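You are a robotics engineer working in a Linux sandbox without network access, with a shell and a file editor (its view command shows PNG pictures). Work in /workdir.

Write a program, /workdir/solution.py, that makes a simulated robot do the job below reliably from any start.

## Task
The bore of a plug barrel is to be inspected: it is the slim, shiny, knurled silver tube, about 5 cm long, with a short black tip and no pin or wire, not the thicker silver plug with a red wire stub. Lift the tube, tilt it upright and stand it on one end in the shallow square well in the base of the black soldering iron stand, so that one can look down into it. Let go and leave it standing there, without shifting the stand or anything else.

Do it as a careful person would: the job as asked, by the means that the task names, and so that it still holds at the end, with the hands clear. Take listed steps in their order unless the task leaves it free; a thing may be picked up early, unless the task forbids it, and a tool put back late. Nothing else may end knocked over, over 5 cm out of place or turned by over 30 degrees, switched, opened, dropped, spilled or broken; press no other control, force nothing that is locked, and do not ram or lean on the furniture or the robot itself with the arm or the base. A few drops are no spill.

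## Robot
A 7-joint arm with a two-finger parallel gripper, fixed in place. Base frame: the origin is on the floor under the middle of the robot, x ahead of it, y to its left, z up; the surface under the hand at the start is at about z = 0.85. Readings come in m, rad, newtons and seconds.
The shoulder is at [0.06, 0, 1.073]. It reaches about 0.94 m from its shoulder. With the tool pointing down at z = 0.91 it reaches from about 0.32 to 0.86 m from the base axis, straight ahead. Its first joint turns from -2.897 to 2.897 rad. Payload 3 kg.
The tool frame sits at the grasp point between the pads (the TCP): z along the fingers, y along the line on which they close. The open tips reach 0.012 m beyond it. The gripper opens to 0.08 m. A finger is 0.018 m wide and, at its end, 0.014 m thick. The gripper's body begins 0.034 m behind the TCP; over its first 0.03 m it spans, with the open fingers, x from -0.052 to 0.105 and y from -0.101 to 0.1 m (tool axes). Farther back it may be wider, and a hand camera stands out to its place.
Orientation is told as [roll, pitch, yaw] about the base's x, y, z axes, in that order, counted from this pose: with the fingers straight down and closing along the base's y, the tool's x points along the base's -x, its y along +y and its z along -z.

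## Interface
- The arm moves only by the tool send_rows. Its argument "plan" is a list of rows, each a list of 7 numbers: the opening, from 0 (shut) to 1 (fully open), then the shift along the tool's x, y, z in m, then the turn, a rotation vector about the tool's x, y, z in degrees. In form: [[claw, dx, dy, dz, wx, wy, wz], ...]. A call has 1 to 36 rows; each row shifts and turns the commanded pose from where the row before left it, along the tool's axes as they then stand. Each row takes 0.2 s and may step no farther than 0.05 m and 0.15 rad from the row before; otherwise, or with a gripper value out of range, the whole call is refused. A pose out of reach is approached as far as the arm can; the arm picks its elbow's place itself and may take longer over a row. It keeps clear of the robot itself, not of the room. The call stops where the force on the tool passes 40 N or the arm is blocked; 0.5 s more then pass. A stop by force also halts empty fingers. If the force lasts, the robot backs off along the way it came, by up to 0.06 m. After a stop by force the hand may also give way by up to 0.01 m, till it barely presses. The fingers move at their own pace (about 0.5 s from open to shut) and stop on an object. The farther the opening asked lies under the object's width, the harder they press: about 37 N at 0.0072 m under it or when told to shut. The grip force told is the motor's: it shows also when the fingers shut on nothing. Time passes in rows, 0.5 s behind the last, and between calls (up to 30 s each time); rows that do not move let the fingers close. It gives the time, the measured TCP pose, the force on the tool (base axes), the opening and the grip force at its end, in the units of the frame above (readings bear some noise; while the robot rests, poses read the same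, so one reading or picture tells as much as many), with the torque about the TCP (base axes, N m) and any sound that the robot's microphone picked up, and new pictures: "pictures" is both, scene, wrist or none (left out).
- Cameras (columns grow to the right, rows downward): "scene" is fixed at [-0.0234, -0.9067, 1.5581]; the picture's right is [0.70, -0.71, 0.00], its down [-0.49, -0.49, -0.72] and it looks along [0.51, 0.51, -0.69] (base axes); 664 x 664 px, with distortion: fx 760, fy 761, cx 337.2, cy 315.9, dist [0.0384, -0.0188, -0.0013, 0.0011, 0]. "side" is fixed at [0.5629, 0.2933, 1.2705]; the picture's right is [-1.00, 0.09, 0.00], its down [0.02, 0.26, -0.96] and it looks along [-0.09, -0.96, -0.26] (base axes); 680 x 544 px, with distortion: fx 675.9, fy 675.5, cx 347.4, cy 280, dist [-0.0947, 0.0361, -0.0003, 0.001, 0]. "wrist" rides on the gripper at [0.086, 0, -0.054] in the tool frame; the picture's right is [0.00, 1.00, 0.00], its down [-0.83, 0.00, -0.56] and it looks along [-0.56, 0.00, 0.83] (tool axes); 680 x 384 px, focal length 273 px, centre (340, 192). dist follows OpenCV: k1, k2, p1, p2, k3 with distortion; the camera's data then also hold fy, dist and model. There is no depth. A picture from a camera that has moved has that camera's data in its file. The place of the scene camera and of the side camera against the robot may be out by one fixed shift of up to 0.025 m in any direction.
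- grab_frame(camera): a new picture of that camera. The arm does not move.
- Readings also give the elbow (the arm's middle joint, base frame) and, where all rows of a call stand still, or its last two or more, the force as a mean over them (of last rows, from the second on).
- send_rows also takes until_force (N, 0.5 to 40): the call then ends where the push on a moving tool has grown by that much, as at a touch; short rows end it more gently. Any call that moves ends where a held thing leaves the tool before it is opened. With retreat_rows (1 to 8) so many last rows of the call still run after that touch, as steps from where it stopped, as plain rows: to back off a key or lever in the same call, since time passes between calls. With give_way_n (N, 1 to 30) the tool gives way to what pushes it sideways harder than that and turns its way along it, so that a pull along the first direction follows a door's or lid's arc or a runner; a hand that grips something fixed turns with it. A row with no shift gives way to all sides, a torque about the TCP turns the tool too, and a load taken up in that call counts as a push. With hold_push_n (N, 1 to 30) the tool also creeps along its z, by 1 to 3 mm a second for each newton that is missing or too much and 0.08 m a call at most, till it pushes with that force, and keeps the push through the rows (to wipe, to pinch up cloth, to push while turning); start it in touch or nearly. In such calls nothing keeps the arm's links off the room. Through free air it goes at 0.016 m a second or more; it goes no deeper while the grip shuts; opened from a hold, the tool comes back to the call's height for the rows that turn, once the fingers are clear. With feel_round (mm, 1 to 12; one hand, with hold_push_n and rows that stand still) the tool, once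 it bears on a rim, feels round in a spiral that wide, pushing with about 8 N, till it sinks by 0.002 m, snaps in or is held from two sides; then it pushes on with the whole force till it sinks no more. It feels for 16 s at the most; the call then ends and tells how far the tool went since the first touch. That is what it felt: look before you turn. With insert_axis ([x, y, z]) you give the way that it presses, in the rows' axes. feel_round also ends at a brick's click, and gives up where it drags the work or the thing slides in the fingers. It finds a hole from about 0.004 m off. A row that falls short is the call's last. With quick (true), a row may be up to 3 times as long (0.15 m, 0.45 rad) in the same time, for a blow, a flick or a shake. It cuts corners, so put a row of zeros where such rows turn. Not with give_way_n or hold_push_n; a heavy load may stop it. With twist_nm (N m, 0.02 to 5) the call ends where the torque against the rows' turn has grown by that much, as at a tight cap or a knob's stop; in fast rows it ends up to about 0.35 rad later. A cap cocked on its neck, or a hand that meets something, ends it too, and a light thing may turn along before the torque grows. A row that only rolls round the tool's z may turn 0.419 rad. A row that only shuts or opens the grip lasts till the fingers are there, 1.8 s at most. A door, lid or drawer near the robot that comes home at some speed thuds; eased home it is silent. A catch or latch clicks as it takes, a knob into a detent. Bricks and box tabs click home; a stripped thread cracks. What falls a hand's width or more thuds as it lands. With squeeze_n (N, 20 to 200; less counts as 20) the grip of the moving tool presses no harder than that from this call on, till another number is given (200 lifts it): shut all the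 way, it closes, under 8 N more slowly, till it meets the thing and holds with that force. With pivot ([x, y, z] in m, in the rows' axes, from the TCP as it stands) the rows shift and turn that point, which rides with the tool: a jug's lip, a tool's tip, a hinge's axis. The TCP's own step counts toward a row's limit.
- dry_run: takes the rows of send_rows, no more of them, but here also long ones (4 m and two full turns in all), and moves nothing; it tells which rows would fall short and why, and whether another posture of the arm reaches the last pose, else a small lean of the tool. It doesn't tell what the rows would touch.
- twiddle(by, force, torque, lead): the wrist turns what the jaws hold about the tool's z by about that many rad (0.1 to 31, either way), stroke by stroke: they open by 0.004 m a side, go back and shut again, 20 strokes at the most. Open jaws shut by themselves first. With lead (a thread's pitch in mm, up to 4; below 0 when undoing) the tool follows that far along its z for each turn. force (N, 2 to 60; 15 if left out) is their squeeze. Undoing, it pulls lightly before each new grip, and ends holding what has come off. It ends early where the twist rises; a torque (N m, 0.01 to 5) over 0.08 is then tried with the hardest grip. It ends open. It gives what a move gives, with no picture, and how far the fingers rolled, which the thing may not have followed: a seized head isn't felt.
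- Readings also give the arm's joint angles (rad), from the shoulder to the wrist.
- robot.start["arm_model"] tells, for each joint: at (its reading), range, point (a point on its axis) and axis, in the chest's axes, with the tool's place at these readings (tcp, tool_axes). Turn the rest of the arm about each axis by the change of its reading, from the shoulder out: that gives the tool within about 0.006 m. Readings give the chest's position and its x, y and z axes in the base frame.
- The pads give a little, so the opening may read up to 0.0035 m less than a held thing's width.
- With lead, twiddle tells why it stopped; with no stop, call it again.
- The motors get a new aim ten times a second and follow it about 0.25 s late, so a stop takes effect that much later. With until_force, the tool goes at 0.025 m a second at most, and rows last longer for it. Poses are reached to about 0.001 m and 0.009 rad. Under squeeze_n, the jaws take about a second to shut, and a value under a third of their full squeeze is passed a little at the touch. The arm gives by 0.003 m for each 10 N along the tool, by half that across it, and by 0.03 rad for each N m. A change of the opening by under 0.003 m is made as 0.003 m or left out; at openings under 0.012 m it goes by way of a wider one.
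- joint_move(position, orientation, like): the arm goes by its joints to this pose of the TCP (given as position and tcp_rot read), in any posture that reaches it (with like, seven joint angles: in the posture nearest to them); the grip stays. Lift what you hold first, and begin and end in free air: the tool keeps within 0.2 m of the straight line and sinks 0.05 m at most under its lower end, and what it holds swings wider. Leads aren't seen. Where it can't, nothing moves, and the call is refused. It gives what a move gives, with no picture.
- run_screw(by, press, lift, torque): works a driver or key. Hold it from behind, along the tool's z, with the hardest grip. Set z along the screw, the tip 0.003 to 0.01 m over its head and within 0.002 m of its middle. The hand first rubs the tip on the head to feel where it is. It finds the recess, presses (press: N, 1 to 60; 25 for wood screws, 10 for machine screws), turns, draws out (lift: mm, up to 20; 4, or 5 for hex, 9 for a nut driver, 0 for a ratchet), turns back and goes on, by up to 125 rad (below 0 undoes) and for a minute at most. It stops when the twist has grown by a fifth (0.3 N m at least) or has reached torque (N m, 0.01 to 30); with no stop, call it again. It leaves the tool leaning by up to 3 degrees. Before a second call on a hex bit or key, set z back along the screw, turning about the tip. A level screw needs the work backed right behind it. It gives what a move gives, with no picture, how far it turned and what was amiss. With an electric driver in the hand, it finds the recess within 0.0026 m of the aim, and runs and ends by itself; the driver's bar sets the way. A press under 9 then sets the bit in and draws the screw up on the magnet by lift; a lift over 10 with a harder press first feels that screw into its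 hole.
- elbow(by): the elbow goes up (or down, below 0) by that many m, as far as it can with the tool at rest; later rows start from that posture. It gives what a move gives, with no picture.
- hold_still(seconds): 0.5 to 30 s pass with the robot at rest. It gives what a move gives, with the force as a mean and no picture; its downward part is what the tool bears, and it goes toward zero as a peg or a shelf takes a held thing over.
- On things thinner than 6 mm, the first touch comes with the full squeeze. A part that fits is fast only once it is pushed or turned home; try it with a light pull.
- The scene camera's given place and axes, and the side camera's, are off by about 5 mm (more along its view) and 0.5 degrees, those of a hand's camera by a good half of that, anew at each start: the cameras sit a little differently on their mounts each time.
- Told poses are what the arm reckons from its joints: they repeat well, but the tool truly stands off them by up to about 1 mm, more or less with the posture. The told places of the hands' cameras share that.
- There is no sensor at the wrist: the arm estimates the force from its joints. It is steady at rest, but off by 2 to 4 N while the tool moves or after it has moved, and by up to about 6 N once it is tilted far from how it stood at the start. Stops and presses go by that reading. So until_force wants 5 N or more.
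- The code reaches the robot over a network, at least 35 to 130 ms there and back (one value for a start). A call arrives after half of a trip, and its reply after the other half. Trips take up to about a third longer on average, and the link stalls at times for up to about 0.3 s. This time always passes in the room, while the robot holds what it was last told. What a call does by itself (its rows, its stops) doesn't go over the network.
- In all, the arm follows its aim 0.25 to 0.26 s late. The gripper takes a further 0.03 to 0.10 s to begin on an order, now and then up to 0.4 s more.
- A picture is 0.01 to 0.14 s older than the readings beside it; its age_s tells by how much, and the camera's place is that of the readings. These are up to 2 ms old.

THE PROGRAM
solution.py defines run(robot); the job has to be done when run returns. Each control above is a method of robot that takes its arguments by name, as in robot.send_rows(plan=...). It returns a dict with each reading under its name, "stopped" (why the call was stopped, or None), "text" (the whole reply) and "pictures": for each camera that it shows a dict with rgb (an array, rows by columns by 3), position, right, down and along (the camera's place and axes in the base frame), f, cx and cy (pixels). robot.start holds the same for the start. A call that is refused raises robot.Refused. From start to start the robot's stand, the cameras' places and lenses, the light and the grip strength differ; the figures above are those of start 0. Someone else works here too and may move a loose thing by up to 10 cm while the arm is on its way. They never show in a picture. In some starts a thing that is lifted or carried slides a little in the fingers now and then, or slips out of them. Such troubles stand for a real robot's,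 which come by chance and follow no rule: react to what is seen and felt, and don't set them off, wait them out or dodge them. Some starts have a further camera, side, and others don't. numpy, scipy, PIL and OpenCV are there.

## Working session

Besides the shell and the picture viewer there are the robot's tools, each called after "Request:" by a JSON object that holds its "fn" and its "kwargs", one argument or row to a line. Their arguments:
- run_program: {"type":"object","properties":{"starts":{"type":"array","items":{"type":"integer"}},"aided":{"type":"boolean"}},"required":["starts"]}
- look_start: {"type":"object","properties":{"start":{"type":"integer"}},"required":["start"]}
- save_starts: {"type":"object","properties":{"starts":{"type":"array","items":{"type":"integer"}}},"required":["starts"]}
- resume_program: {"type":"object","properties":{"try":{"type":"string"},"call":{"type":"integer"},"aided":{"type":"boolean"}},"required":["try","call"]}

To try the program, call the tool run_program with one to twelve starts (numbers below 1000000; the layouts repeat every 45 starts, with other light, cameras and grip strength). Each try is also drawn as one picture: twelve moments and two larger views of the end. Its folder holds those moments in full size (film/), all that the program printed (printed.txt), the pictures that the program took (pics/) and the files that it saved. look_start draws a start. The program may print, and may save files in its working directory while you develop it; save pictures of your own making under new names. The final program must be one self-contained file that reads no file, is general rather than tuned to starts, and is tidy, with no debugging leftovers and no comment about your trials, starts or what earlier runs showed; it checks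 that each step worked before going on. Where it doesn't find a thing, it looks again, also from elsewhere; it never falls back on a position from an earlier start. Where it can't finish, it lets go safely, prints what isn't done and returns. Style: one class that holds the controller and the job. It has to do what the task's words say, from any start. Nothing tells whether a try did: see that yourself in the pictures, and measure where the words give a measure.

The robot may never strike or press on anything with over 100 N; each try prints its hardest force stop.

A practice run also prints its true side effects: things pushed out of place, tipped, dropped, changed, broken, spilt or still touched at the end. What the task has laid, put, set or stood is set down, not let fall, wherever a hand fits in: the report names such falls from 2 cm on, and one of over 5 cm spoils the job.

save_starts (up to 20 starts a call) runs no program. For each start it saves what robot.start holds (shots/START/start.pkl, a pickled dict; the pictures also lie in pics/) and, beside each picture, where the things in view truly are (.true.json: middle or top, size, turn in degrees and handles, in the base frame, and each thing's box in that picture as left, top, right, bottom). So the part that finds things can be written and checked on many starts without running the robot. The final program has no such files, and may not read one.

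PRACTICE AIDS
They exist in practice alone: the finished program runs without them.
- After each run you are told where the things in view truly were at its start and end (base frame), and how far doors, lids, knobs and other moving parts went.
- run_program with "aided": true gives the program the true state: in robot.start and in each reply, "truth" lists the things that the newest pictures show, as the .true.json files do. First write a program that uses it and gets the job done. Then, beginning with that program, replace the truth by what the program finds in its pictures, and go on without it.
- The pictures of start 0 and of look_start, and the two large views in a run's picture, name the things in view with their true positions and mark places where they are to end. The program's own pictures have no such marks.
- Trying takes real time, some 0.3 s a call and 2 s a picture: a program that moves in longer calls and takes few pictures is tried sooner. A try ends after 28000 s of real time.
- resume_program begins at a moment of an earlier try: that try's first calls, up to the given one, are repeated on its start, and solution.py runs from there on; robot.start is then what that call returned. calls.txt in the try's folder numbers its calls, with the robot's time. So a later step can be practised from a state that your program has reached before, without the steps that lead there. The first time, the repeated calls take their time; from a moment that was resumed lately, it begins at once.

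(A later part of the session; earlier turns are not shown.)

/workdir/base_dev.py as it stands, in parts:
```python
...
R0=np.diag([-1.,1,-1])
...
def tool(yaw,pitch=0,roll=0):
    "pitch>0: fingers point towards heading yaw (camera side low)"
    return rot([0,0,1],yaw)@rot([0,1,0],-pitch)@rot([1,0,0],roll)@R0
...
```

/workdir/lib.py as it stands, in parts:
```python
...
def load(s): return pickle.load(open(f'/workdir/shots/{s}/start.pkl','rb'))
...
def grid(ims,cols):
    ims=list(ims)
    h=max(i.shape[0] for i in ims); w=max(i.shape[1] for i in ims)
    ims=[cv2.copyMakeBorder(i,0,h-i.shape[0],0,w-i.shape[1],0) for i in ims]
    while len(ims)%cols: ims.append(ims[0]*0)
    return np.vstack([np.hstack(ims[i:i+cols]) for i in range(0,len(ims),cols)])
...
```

Request:
{"fn": "run_program", "kwargs": {
  "starts": [0],
  "aided": true
}}

```text
start 0: the program ran to its end; ended at 91 s after 67 calls; force stops 0; side effects: none; picture: runs/005_start0/film.png
truly, at the start (base frame, m): knurled plug barrel middle [0.644, -0.522, 0.857], turned 86.0 degrees; iron stand sponge well top [0.349, -0.738, 0.861], turned 167.0 degrees; pliers arm middle [0.577, -0.31, 0.854], turned to -0.0 degrees (shut 0.0, open 30.0); usb plug middle [0.459, -0.359, 0.854], turned 7.0 degrees; long-nose pliers middle [0.605, -0.316, 0.854], turned -135.0 degrees; usb lead middle [0.533, -0.377, 0.853]; battery tester middle [0.735, -0.056, 0.861], turned -135.0 degrees; sprung tester contact middle [0.739, -0.024, 0.868], slid to -0.0 (shut 0.0, open 0.003); soldering iron middle [0.598, -0.336, 0.871], turned 92.0 degrees; small clear bag middle [0.495, -0.419, 0.85], its own corners [[0.506, -0.363, 0.85], [0.44, -0.433, 0.85], [0.485, -0.475, 0.85], [0.551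, -0.406, 0.85]], 100% lying open; mini usb plug middle [0.419, -0.437, 0.854], turned -61.0 degrees
truly, at the end (base frame, m): knurled plug barrel middle [0.644, -0.522, 0.857], turned 86.0 degrees; iron stand sponge well top [0.349, -0.738, 0.861], turned 167.0 degrees; small jack plug middle [0.371, -0.489, 0.855], turned -141.0 degrees; mini usb plug middle [0.419, -0.437, 0.854], turned -61.0 degrees; clear plastic tub middle [0.419, -0.602, 0.879], turned -135.0 degrees; taped red lead middle [0.419, -0.601, 0.862], turned -135.0 degrees; soldering iron cord middle [0.31, -0.68, 0.856]; new brass piezo disc middle [0.089, -0.626, 0.85], turned -135.0 degrees; usb plug middle [0.459, -0.359, 0.854], turned 7.0 degrees; recorder power key middle [0.501, -0.477, 0.879], slid to -0.0 (shut 0.0, open 0.001); thick black insulation offcut middle [0.469, -0.561, 0.852], turned -135.0 degrees; rubber band seam middle [0.481, -0.535, 0.851], turned -109.0 degrees; white insulation offcut middle [0.472, -0.568, 0.852], turned -135.0 degrees; recorder gain minus key middle [0.505, -0.493, 0.879], slid to -0.0 (shut 0.0, open 0.001); small clear bag middle [0.495, -0.419, 0.85], its own corners [[0.506, -0.363, 0.85], [0.44, -0.433, 0.85], [0.485, -0.475, 0.85], [0.551, -0.406, 0.85]], 100% lying open; usb lead end middle [0.5, -0.478, 0.854]
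truly, parts that move: pliers arm turns from 0 (shut) to 30 (open) degrees: -0 at the start, -0 to -0 on the way, -0 at the end; sprung tester contact slides from 0 (shut) to 3 (open) mm: -0 at the start, -0 to -0 on the way, -0 at the end; recorder power key slides from 0 (shut) to 1 (open) mm: -0 at the start, -0 to -0 on the way, -0 at the end; recorder file key slides from 0 (shut) to 1 (open) mm: -0 at the start, -0 to -0 on the way, -0 at the end; recorder mark key slides from 0 (shut) to 1 (open) mm: -0 at the start, -0 to -0 on the way, -0 at the end; recorder erase key slides from 0 (shut) to 1 (open) mm: -0 at the start, -0 to -0 on the way, -0 at the end; recorder gain minus key slides from 0 (shut) to 1 (open) mm: -0 at the start, -0 to -0 on the way, -0 at the end
 -2.114, 0.623, -1.916] F [0.7, 0.7, 1.6] w 0.0202 t 77.3
PROBE -35 [0.25, -0.46, 0.8654] [-0.002, 0.607, 2.061] [0.7, 0.7, 1.6] [0.01, 0.17, 0.23] stopped in row 11: the force on the tool changed by as much as was asked; the commanded pose now lies on the row's line, as far along as the tool got
go [ 0.25 -0.46  0.94] err [-0.4 -0.3 -0.1] [-0.14 -0.23 -0.39] None q [0.251, -0.913, -1.614, 2.557, -1.847, 0.597, -2.04] F [1.0, 0.0, -0.4] w 0.0202 t 78.3
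go [ 0.25 -0.46  0.94] err [ 0.2 -0.3  0.3] [ 0.06  0.17 -0.15] None q [0.232, -0.99, -1.641, 2.578, -2.194, 0.581, -1.824] F [0.8, -0.5, 0.3] w 0.0202 t 79.3
go [ 0.25 -0.46  0.91] err [ 0.7  0.1 -0.5] [-0.01  0.18  0.33] None q [0.284, -1.049, -1.731, 2.564, -2.307, 0.606, -1.794] F [0.8, -1.2, 1.0] w 0.0202 t 80.0
go [ 0.25  -0.46   0.845] err [ 0.6  0.4 20.2] [-0.33 -0.18 -0.2 ] stopped in row 14: the force on the tool changed by as much as was asked; the commanded pose now lies on the row's line, as far along as the tool got q [0.353, -1.117, -1.852, 2.538, -2.471, 0.641, -1.714] F [0.6, 1.1, 1.1] w 0.0202 t 83.3
PROBE -45 [0.2506, -0.4596, 0.8652] [0.0, 0.792, 2.056] [0.6, 1.1, 1.1] [-0.25, 0.08, 0.02] stopped in row 14: the force on the tool changed by as much as was asked; the commanded pose now lies on the row's line, as far along as the tool got
go [ 0.25 -0.46  0.95] err [-0.6 -0.4  0.5] [0.34 0.27 0.24] None q [0.211, -0.958, -1.614, 2.578, -2.143, 0.553, -1.85] F [0.9, -0.5, 0.9] w 0.0202 t 84.5
go [ 0.25 -0.46  0.95] err [ 0.9  0.2 -0.7] [-0.18 -0.28 -0.25] None q [0.194, -1.103, -1.648, 2.613, -2.513, 0.616, -1.655] F [0.4, 0.3, 1.8] w 0.0202 t 85.5
go [ 0.25 -0.46  0.92] err [ 0.1 -0.5  0. ] [0.16 0.05 0.36] None q [0.232, -1.148, -1.733, 2.597, -2.597, 0.63, -1.649] F [2.0, 0.7, 0.4] w 0.0202 t 86.3
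go [ 0.25  -0.46   0.845] err [-0.2 -0.7 21.6] [ 0.25  0.13 -0.2 ] stopped in row 15: the force on the tool changed by as much as was asked; the commanded pose now lies on the row's line, as far along as the tool got q [0.304, -1.227, -1.874, 2.564, -2.765, 0.677, -1.599] F [1.8, 0.6, 1.7] w 0.0202 t 89.9
PROBE -55 [0.2498, -0.4607, 0.8666] [0.0, 0.955, 2.056] [1.8, 0.6, 1.7] [0.06, 0.16, -0.01] stopped in row 15: the force on the tool changed by as much as was asked; the commanded pose now lies on the row's line, as far along as the tool got
go [ 0.25 -0.46  0.96] err [0.3 1.  0.7] [ 0.1  -0.21 -0.16] None q [0.173, -1.08, -1.613, 2.618, -2.466, 0.599, -1.667] F [1.8, -0.1, 1.0] w 0.0202 t 91.1
```

```bash
cd /workdir; grep PROBE runs/005_start0/printed.txt | cut -c1-140; grep -v PROBE runs/005_start0/printed.txt | head -12 | cut -c1-220; python3 - <<'E'
from lib import *
P='runs/005_start0/'
S=[pickle.load(open(P+f'snap{i:02d}.pkl','rb')) for i in range(15)]
cv2.imwrite('v/m1.png',grid([cv2.resize(S[i]['pic']['rgb'][:,:,::-1],None,fx=1.4,fy=1.4,interpolation=cv2.INTER_CUBIC) for i in (0,1,2,3)],2))
cv2.imwrite('v/m2.png',grid([S[i]['pic']['rgb'][:,:,::-1] for i in (6,8,10,12,13,14)],3))
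E
```

```text
PROBE 0 [0.2499, -0.46, 0.8622] [0.0, 0.002, -1.081] [-0.1, 0.1, 1.4] [-0.18, -0.09, 0.07] stopped in row 6: the force on the tool changed b
PROBE 12 [0.2503, -0.4597, 0.8637] [-0.002, -0.208, -1.08] [-0.6, 0.5, 1.4] [-0.15, -0.06, 0.25] stopped in row 8: the force on the tool cha
PROBE 22 [0.2492, -0.4599, 0.8647] [-0.002, -0.381, -1.08] [0.2, -0.1, 0.9] [0.06, 0.05, 0.23] stopped in row 10: the force on the tool chan
PROBE 30 [0.249, -0.4598, 0.8648] [0.002, -0.522, -1.08] [2.5, -0.4, 0.7] [0.03, 0.22, -0.01] stopped in row 13: the force on the tool chang
PROBE 38 [0.2488, -0.4593, 0.8694] [0.002, -0.656, -1.082] [0.0, 0.0, -0.2] [-0.14, 0.03, 0.03] stopped in row 13: the force on the tool cha
PROBE 46 [0.25, -0.4614, 0.9304] [0.002, -0.789, -1.084] [1.9, -0.3, 0.6] [-0.12, 0.21, 0.01] None
PROBE 55 [0.246, -0.4651, 0.9086] [0.042, -0.77, -1.081] [1.1, 0.1, 2.3] [-0.07, 0.03, -0.01] None
PROBE -20 [0.2501, -0.4597, 0.8647] [0.004, 0.347, 2.063] [0.1, 0.6, 1.2] [-0.17, -0.09, 0.15] stopped in row 9: the force on the tool chang
PROBE -35 [0.25, -0.46, 0.8654] [-0.002, 0.607, 2.061] [0.7, 0.7, 1.6] [0.01, 0.17, 0.23] stopped in row 11: the force on the tool changed b
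PROBE -45 [0.2506, -0.4596, 0.8652] [0.0, 0.792, 2.056] [0.6, 1.1, 1.1] [-0.25, 0.08, 0.02] stopped in row 14: the force on the tool changed
PROBE -55 [0.2498, -0.4607, 0.8666] [0.0, 0.955, 2.056] [1.8, 0.6, 1.7] [0.06, 0.16, -0.01] stopped in row 15: the force on the tool changed
grip 0.0202 0.0 [0.0, 0.0, -0.2] None
go [ 0.56 -0.02  1.15] err [-0.5 -0.7  0.6] [ 0.18  0.1  -0.21] None q [-0.159, -0.19, 0.108, 2.075, 0.026, 1.257, 0.03] F [0.4, 0.1, -1.1] w 0.0202 t 3.3
go [0.54 0.03 1.17] err [ 0.3  0.8 -0.4] [0.  0.  0.2] None q [0.033, -0.251, 0.028, 2.093, 0.007, 1.302, -1.429] F [2.0, -0.9, 0.3] w 0.0202 t 7.6
go [0.54 0.03 1.17] err [ 0.   0.1 -0.2] [-0.05 -0.09 -0.12] None q [0.021, 0.044, 0.164, 1.735, -0.264, 1.824, -0.515] F [1.2, 2.4, 0.4] w 0.0202 t 9.8
go [ 0.4  -0.25  1.05] err [ 0.3 -0.1  0.1] [-0.19 -0.09 -0.2 ] None q [-0.377, -0.367, -0.246, 2.505, -0.105, 0.993, -0.023] F [1.2, -0.7, 0.1] w 0.0202 t 12.8
go [ 0.25 -0.46  0.91] err [-0.1 -0.7 -0.4] [ 0.21 -0.02  0.01] None q [-0.627, 0.133, -0.546, 2.395, 0.117, 0.641, -0.183] F [0.5, 0.0, 0.4] w 0.0202 t 14.9
go [ 0.25 -0.46  0.88] err [ 0.8 -0.2  0.5] [0.1  0.05 0.06] None q [-0.641, 0.206, -0.52, 2.403, 0.188, 0.569, -0.232] F [-0.2, -0.3, -0.4] w 0.0202 t 15.7
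go [ 0.25  -0.46   0.845] err [-0.1  0.  17.2] [0.1  0.05 0.06] stopped in row 6: the force on the tool changed by as much as was asked; the commanded pose now lies on the row's line, as far along as the tool got q [-0.6
go [ 0.25 -0.46  0.92] err [0.2 0.9 0.1] [-0.21  0.02  0.01] None q [-0.613, 0.099, -0.56, 2.402, 0.084, 0.654, -0.157] F [1.0, -0.2, 0.4] w 0.0202 t 18.6
go [ 0.25  -0.46   0.915] err [-0.2 -0.2 -0.1] [-0.08 -0.04  0.01] None q [-0.616, 0.061, -0.55, 2.541, 0.148, 0.34, -0.215] F [1.7, -0.5, 0.5] w 0.0202 t 19.5
go [ 0.25  -0.46   0.885] err [-0.2 -0.3  0. ] [-0.03 -0.02  0.12] None q [-0.644, 0.152, -0.496, 2.538, 0.307, 0.272, -0.333] F [0.7, -0.5, 1.0] w 0.0202 t 20.3
go [ 0.25  -0.46   0.845] err [ 0.3  0.3 18.7] [0.02 0.14 0.1 ] stopped in row 8: the force on the tool changed by as much as was asked; the commanded pose now lies on the row's line, as far along as the tool got q [-0.6
```

View /workdir/v/m1.png

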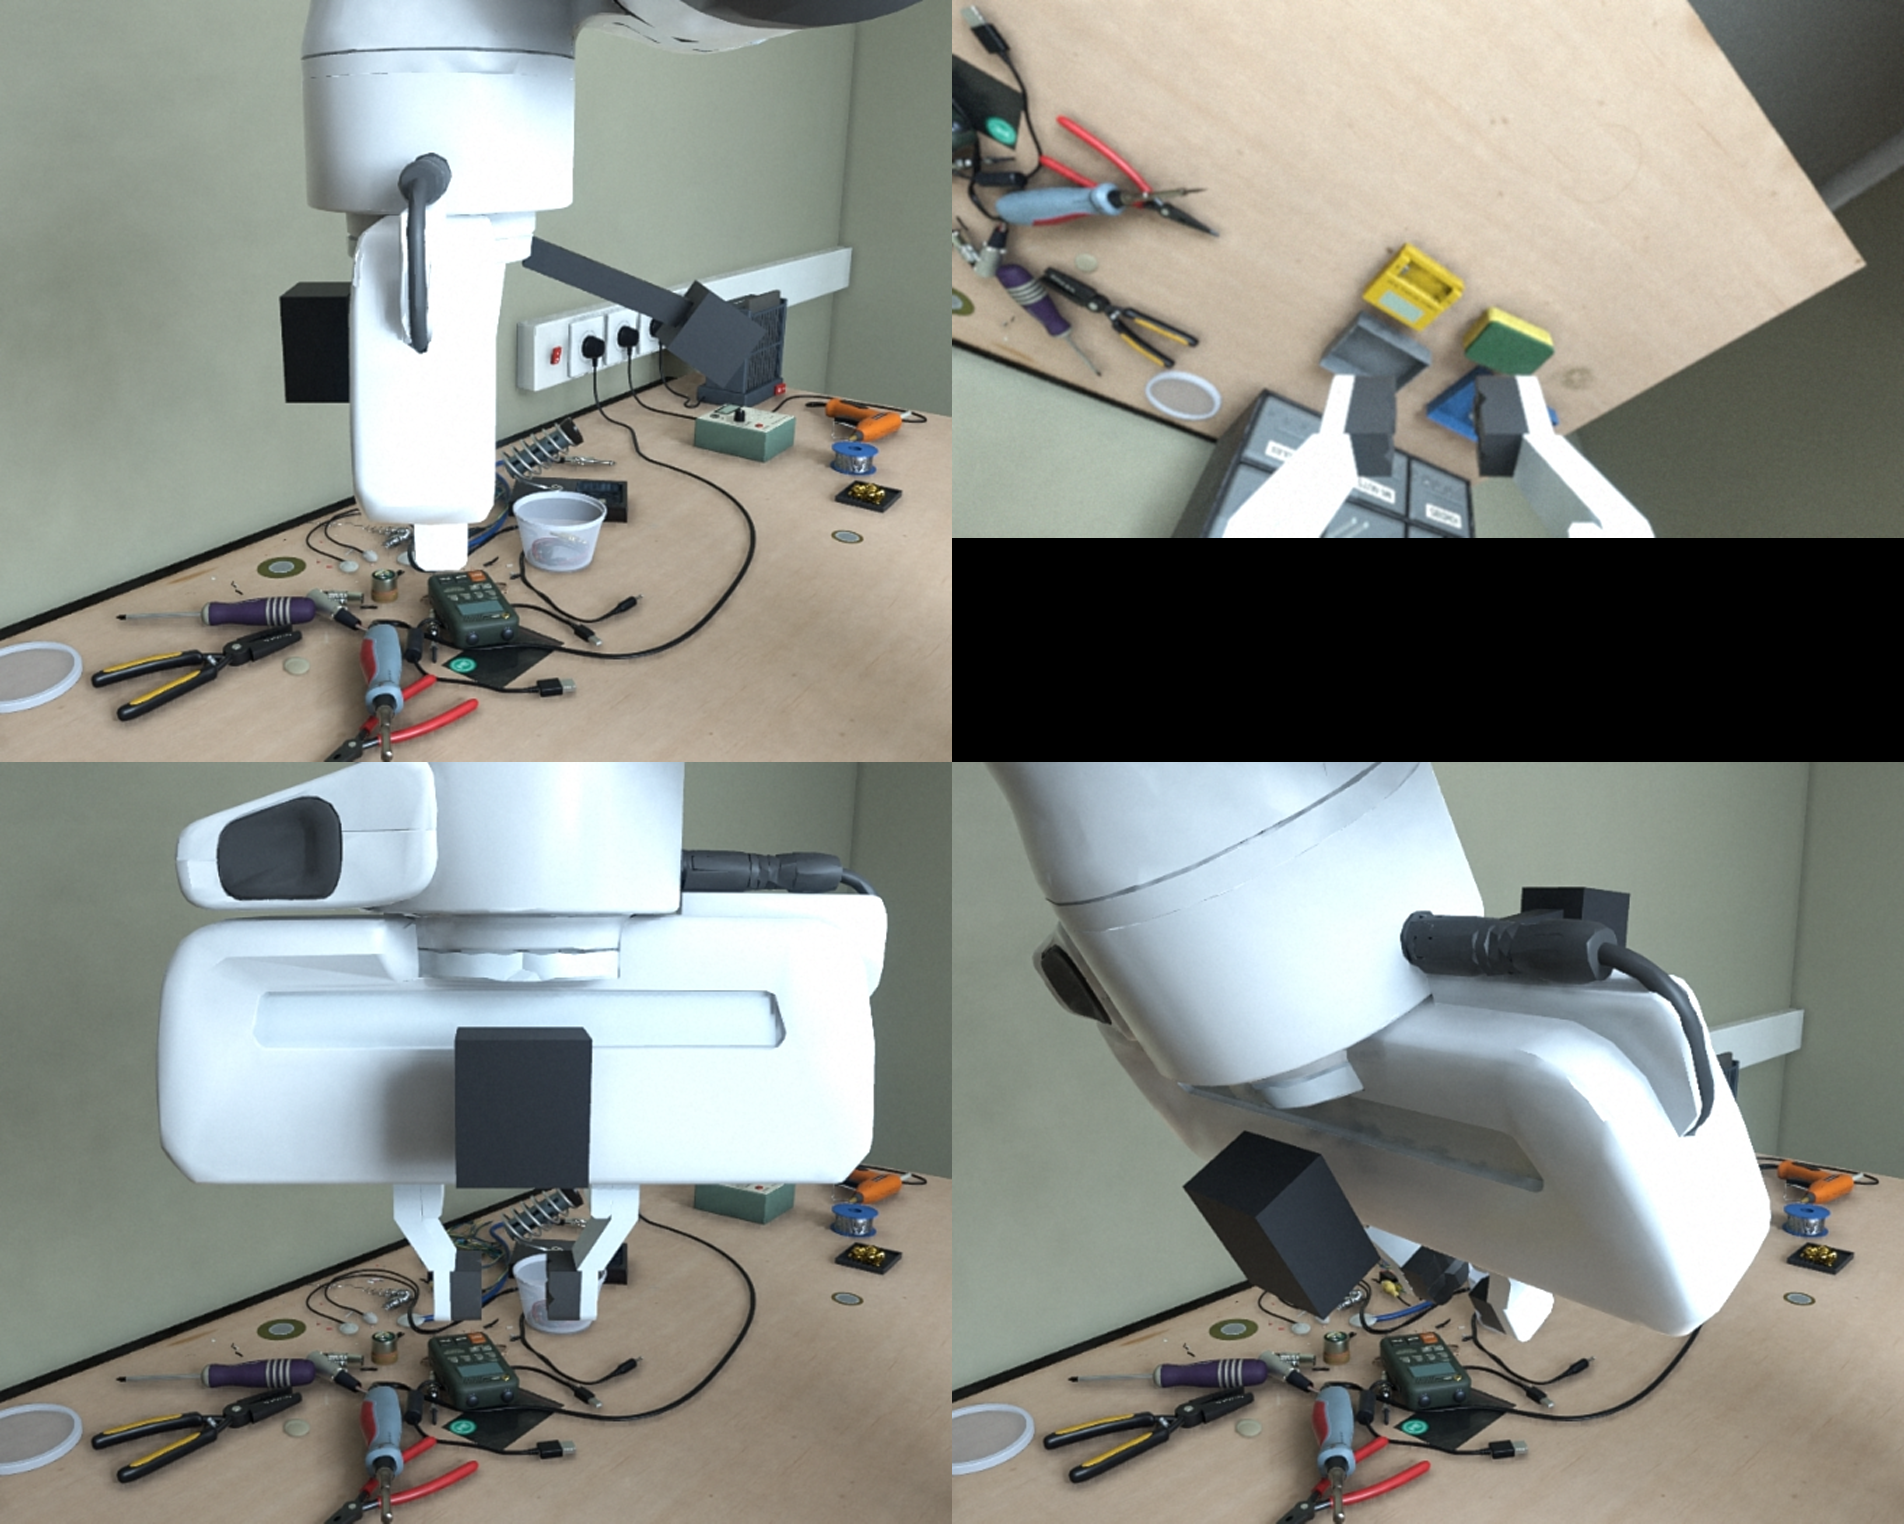

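View /workdir/v/m2.png

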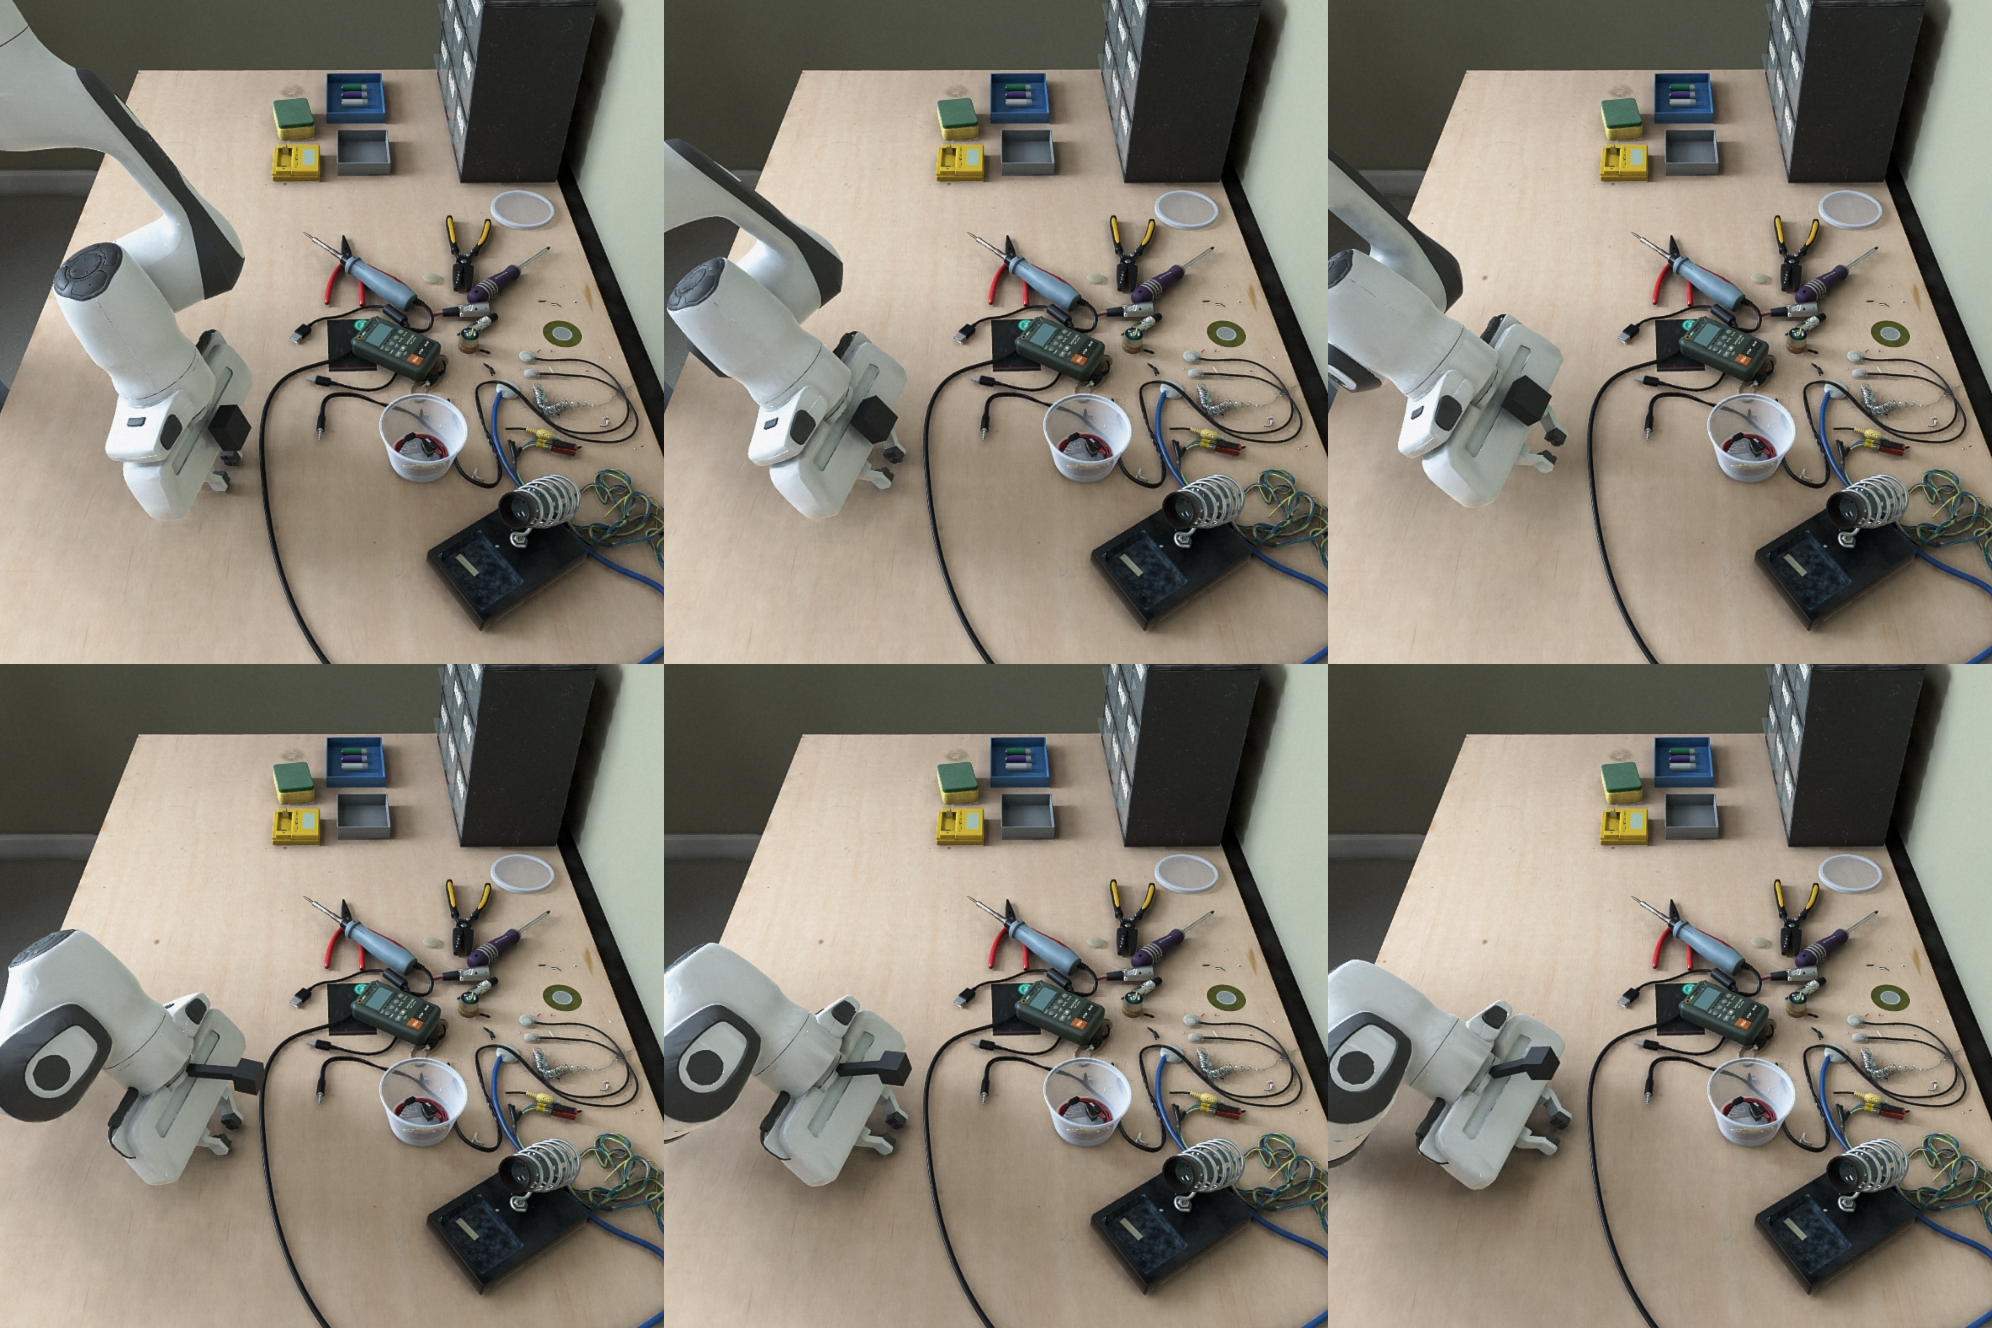

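```bash
cd /workdir; cat > kin.py <<'E'
import numpy as np
from scipy.spatial.transform import Rotation as Rot
from base_dev import tool,rot,R0
class Kin:
    def __init__(s,start):
        m=start['arm_model']; s.at=np.array(m['at']); s.rng=np.array(m['range']); o=np.array(start['chest position'])
        s.pt=np.array(m['point'])+o; s.ax=np.array(m['axis']); s.ax/=np.linalg.norm(s.ax,axis=1)[:,None]
        s.tcp=np.array(m['tcp'])+o; s.R=np.array(m['tool_axes']).T
    def fk(s,q):
        R=np.eye(3);t=np.zeros(3);P=[];A=[]
        Rs=Rot.from_rotvec(s.ax*(q-s.at)[:,None]).as_matrix()
        for i in range(7):
            P.append(R@s.pt[i]+t);A.append(R@s.ax[i])
            t=t+R@(s.pt[i]-Rs[i]@s.pt[i]);R=R@Rs[i]
        return R@s.tcp+t,R@s.R,np.array(P),np.array(A)
    def ik(s,p,R,q,it=60):
        q=np.array(q,float)
        for k in range(it):
            p1,R1,P,A=s.fk(q)
            e=np.r_[p-p1,0.3*Rot.from_matrix(R@R1.T).as_rotvec()]
            if np.linalg.norm(e)<2e-4: break
            J=np.vstack([np.cross(A,p1-P).T,0.3*A.T])
            d=J.T@np.linalg.solve(J@J.T+1e-4*np.eye(6),e); d*=min(1,0.3/np.abs(d).max())
            q=np.clip(q+d,s.rng[:,0],s.rng[:,1])
        return q,np.linalg.norm(e),P,A
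E
python3 - <<'E'
from lib import *
from kin import *
np.set_printoptions(precision=3,suppress=True,linewidth=150)
for s in range(12):
    d=load(s); w=d['pictures']['wrist']; R=Rot.from_euler('xyz',d['tcp_rot']).as_matrix()@R0
    print(s,(R.T@(w['position']-d['position']))*1000,R.T@w['along'],R.T@w['right'],w['f'],w['cx'],w['cy'],w.get('dist'))
ims=[]
for s in range(12):
    im=load(s)['pictures']['wrist']['rgb'][:,:,::-1]
    c=np.hstack([im[255:355,160:250],im[255:355,430:520]]); c=cv2.resize(c,None,fx=3,fy=3,interpolation=cv2.INTER_CUBIC)
    for y in (45,255): cv2.line(c,(0,y),(540,y),(0,0,255),1)
    for x in (210,330): cv2.line(c,(x,0),(x,300),(0,0,255),1)
    ims.append(c)
cv2.imwrite('v/m1.png',grid(ims,3))
K=Kin(load(0))
for W in ([0.349,-0.738,0.905],[0.419,-0.667,0.905]):
  for h in (-13,-25,-35):
    for t in (60,70,80):
        q,e,P,A=K.ik(np.array(W),tool(h+180,-t),[-1.2,0.5,0,1.5,1,0.5,-3.0],200)
        print(W,h,t,q,round(e,4),'j6',P[5],A[5],'elb',P[3][2].round(2))
E
```

```text
0 [ 86.602  -0.727 -55.2  ] [-0.563  0.001  0.827] [0.002 1.    0.   ] 272.7 340.0 192.0 None
1 [ 86.111  -0.738 -54.827] [-0.564 -0.     0.826] [-0.001  1.    -0.001] 272.7 340.0 192.0 None
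2 [ 86.101   0.628 -54.7  ] [-0.563  0.001  0.827] [ 0.     1.    -0.001] 272.7 340.0 192.0 None
3 [ 86.    0.3 -54.8] [-0.562 -0.001  0.827] [-0.001  1.     0.001] 272.7 340.0 192.0 None
4 [ 85.699   0.233 -54.901] [-0.562  0.001  0.827] [-0.001  1.    -0.002] 272.7 340.0 192.0 None
5 [ 85.3   0.2 -55. ] [-0.564 -0.002  0.826] [-0.002  1.     0.001] 272.7 340.0 192.0 None
6 [ 86.2   0.9 -55.2] [-0.563  0.     0.827] [0.001 1.    0.   ] 272.7 340.0 192.0 None
7 [ 85.7     0.31  -55.099] [-0.562 -0.001  0.827] [0.001 1.    0.002] 272.7 340.0 192.0 None
8 [ 85.591   0.429 -55.071] [-0.563 -0.001  0.827] [-0.001  1.     0.001] 272.7 340.0 192.0 None
9 [ 85.5  -0.4 -55.1] [-0.562 -0.001  0.827] [-0.001  1.     0.001] 272.7 340.0 192.0 None
10 [ 86.4   0.7 -55. ] [-0.562  0.001  0.827] [ 0.001  1.    -0.   ] 272.7 340.0 192.0 None
11 [ 85.3   -0.01 -55.1 ] [-0.563  0.002  0.826] [ 0.     1.    -0.002] 272.7 340.0 192.0 None
[0.349, -0.738, 0.905] -13 60 [-2.202  1.728  1.622  1.431 -1.141  0.731 -3.648] 0.1075 j6 [ 0.159 -0.629  1.025] [0.57  0.602 0.559] elb 1.03
[0.349, -0.738, 0.905] -13 70 [-2.229  1.728  1.648  1.486 -1.062  0.623 -3.648] 0.146 j6 [ 0.157 -0.62   1.04 ] [0.508 0.596 0.622] elb 1.03
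[0.349, -0.738, 0.905] -13 80 [-0.426  1.728 -1.564  1.651  2.862  1.697 -3.648] 0.3585 j6 [ 0.195 -0.58   1.012] [ 0.372 -0.201  0.906] elb 1.02
[0.349, -0.738, 0.905] -25 60 [-2.226  1.728  1.468  1.505 -1.245  0.479 -3.648] 0.0252 j6 [ 0.172 -0.605  0.96 ] [0.615 0.643 0.456] elb 1.02
[0.349, -0.738, 0.905] -25 70 [-0.377  1.728 -1.662  1.695  2.862  1.595 -3.648] 0.3071 j6 [ 0.214 -0.568  1.061] [ 0.411 -0.105  0.906] elb 1.03
[0.349, -0.738, 0.905] -25 80 [-0.299  1.728 -1.554  1.74   2.862  1.468 -3.648] 0.3277 j6 [ 0.233 -0.55   1.013] [ 0.382 -0.183  0.906] elb 1.02
[0.349, -0.738, 0.905] -35 60 [-2.104  1.339  1.067  1.6   -0.824  0.031 -3.648] 0.0002 j6 [ 0.195 -0.578  0.942] [0.7   0.577 0.42 ] elb 1.11
[0.349, -0.738, 0.905] -35 70 [-0.294  1.728 -1.651  1.744  2.862  1.423 -3.648] 0.2859 j6 [ 0.242 -0.55   1.059] [ 0.409 -0.092  0.908] elb 1.03
[0.349, -0.738, 0.905] -35 80 [-0.224  1.728 -1.567  1.768  2.862  1.272 -3.648] 0.2974 j6 [ 0.264 -0.534  1.021] [ 0.394 -0.148  0.907] elb 1.02
[0.419, -0.667, 0.905] -13 60 [-2.213  1.728  1.477  1.637 -1.227  0.542 -3.648] 0.043 j6 [ 0.219 -0.57   0.971] [0.499 0.719 0.484] elb 1.02
[0.419, -0.667, 0.905] -13 70 [-0.218  1.728 -1.633  1.812  2.862  1.767 -3.648] 0.3272 j6 [ 0.256 -0.529  1.055] [ 0.404 -0.095  0.91 ] elb 1.03
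[0.419, -0.667, 0.905] -13 80 [-0.131  1.728 -1.513  1.869  2.862  1.648 -3.648] 0.3544 j6 [ 0.27  -0.505  1.002] [ 0.388 -0.189  0.902] elb 1.02
[0.419, -0.667, 0.905] -25 60 [-0.189  1.728 -1.726  1.849  2.862  1.704 -3.648] 0.2969 j6 [ 0.265 -0.516  1.1  ] [ 0.419 -0.005  0.908] elb 1.04
[0.419, -0.667, 0.905] -25 70 [-0.102  1.728 -1.608  1.881  2.862  1.549 -3.648] 0.3007 j6 [ 0.287 -0.499  1.047] [ 0.403 -0.09   0.911] elb 1.03
[0.419, -0.667, 0.905] -25 80 [-0.017  1.728 -1.51   1.917  2.862  1.396 -3.648] 0.3188 j6 [ 0.307 -0.475  1.004] [ 0.403 -0.158  0.902] elb 1.02
[0.419, -0.667, 0.905] -35 60 [-0.105  1.728 -1.701  1.889  2.862  1.536 -3.648] 0.2815 j6 [ 0.289 -0.496  1.091] [ 0.411 -0.004  0.912] elb 1.03
[0.419, -0.667, 0.905] -35 70 [-0.025  1.728 -1.599  1.905  2.862  1.359 -3.648] 0.278 j6 [ 0.315 -0.479  1.045] [ 0.406 -0.073  0.911] elb 1.03
[0.419, -0.667, 0.905] -35 80 [ 0.045  1.728 -1.528  1.918  2.862  1.195 -3.648] 0.2863 j6 [ 0.337 -0.459  1.012] [ 0.411 -0.117  0.904] elb 1.02
```

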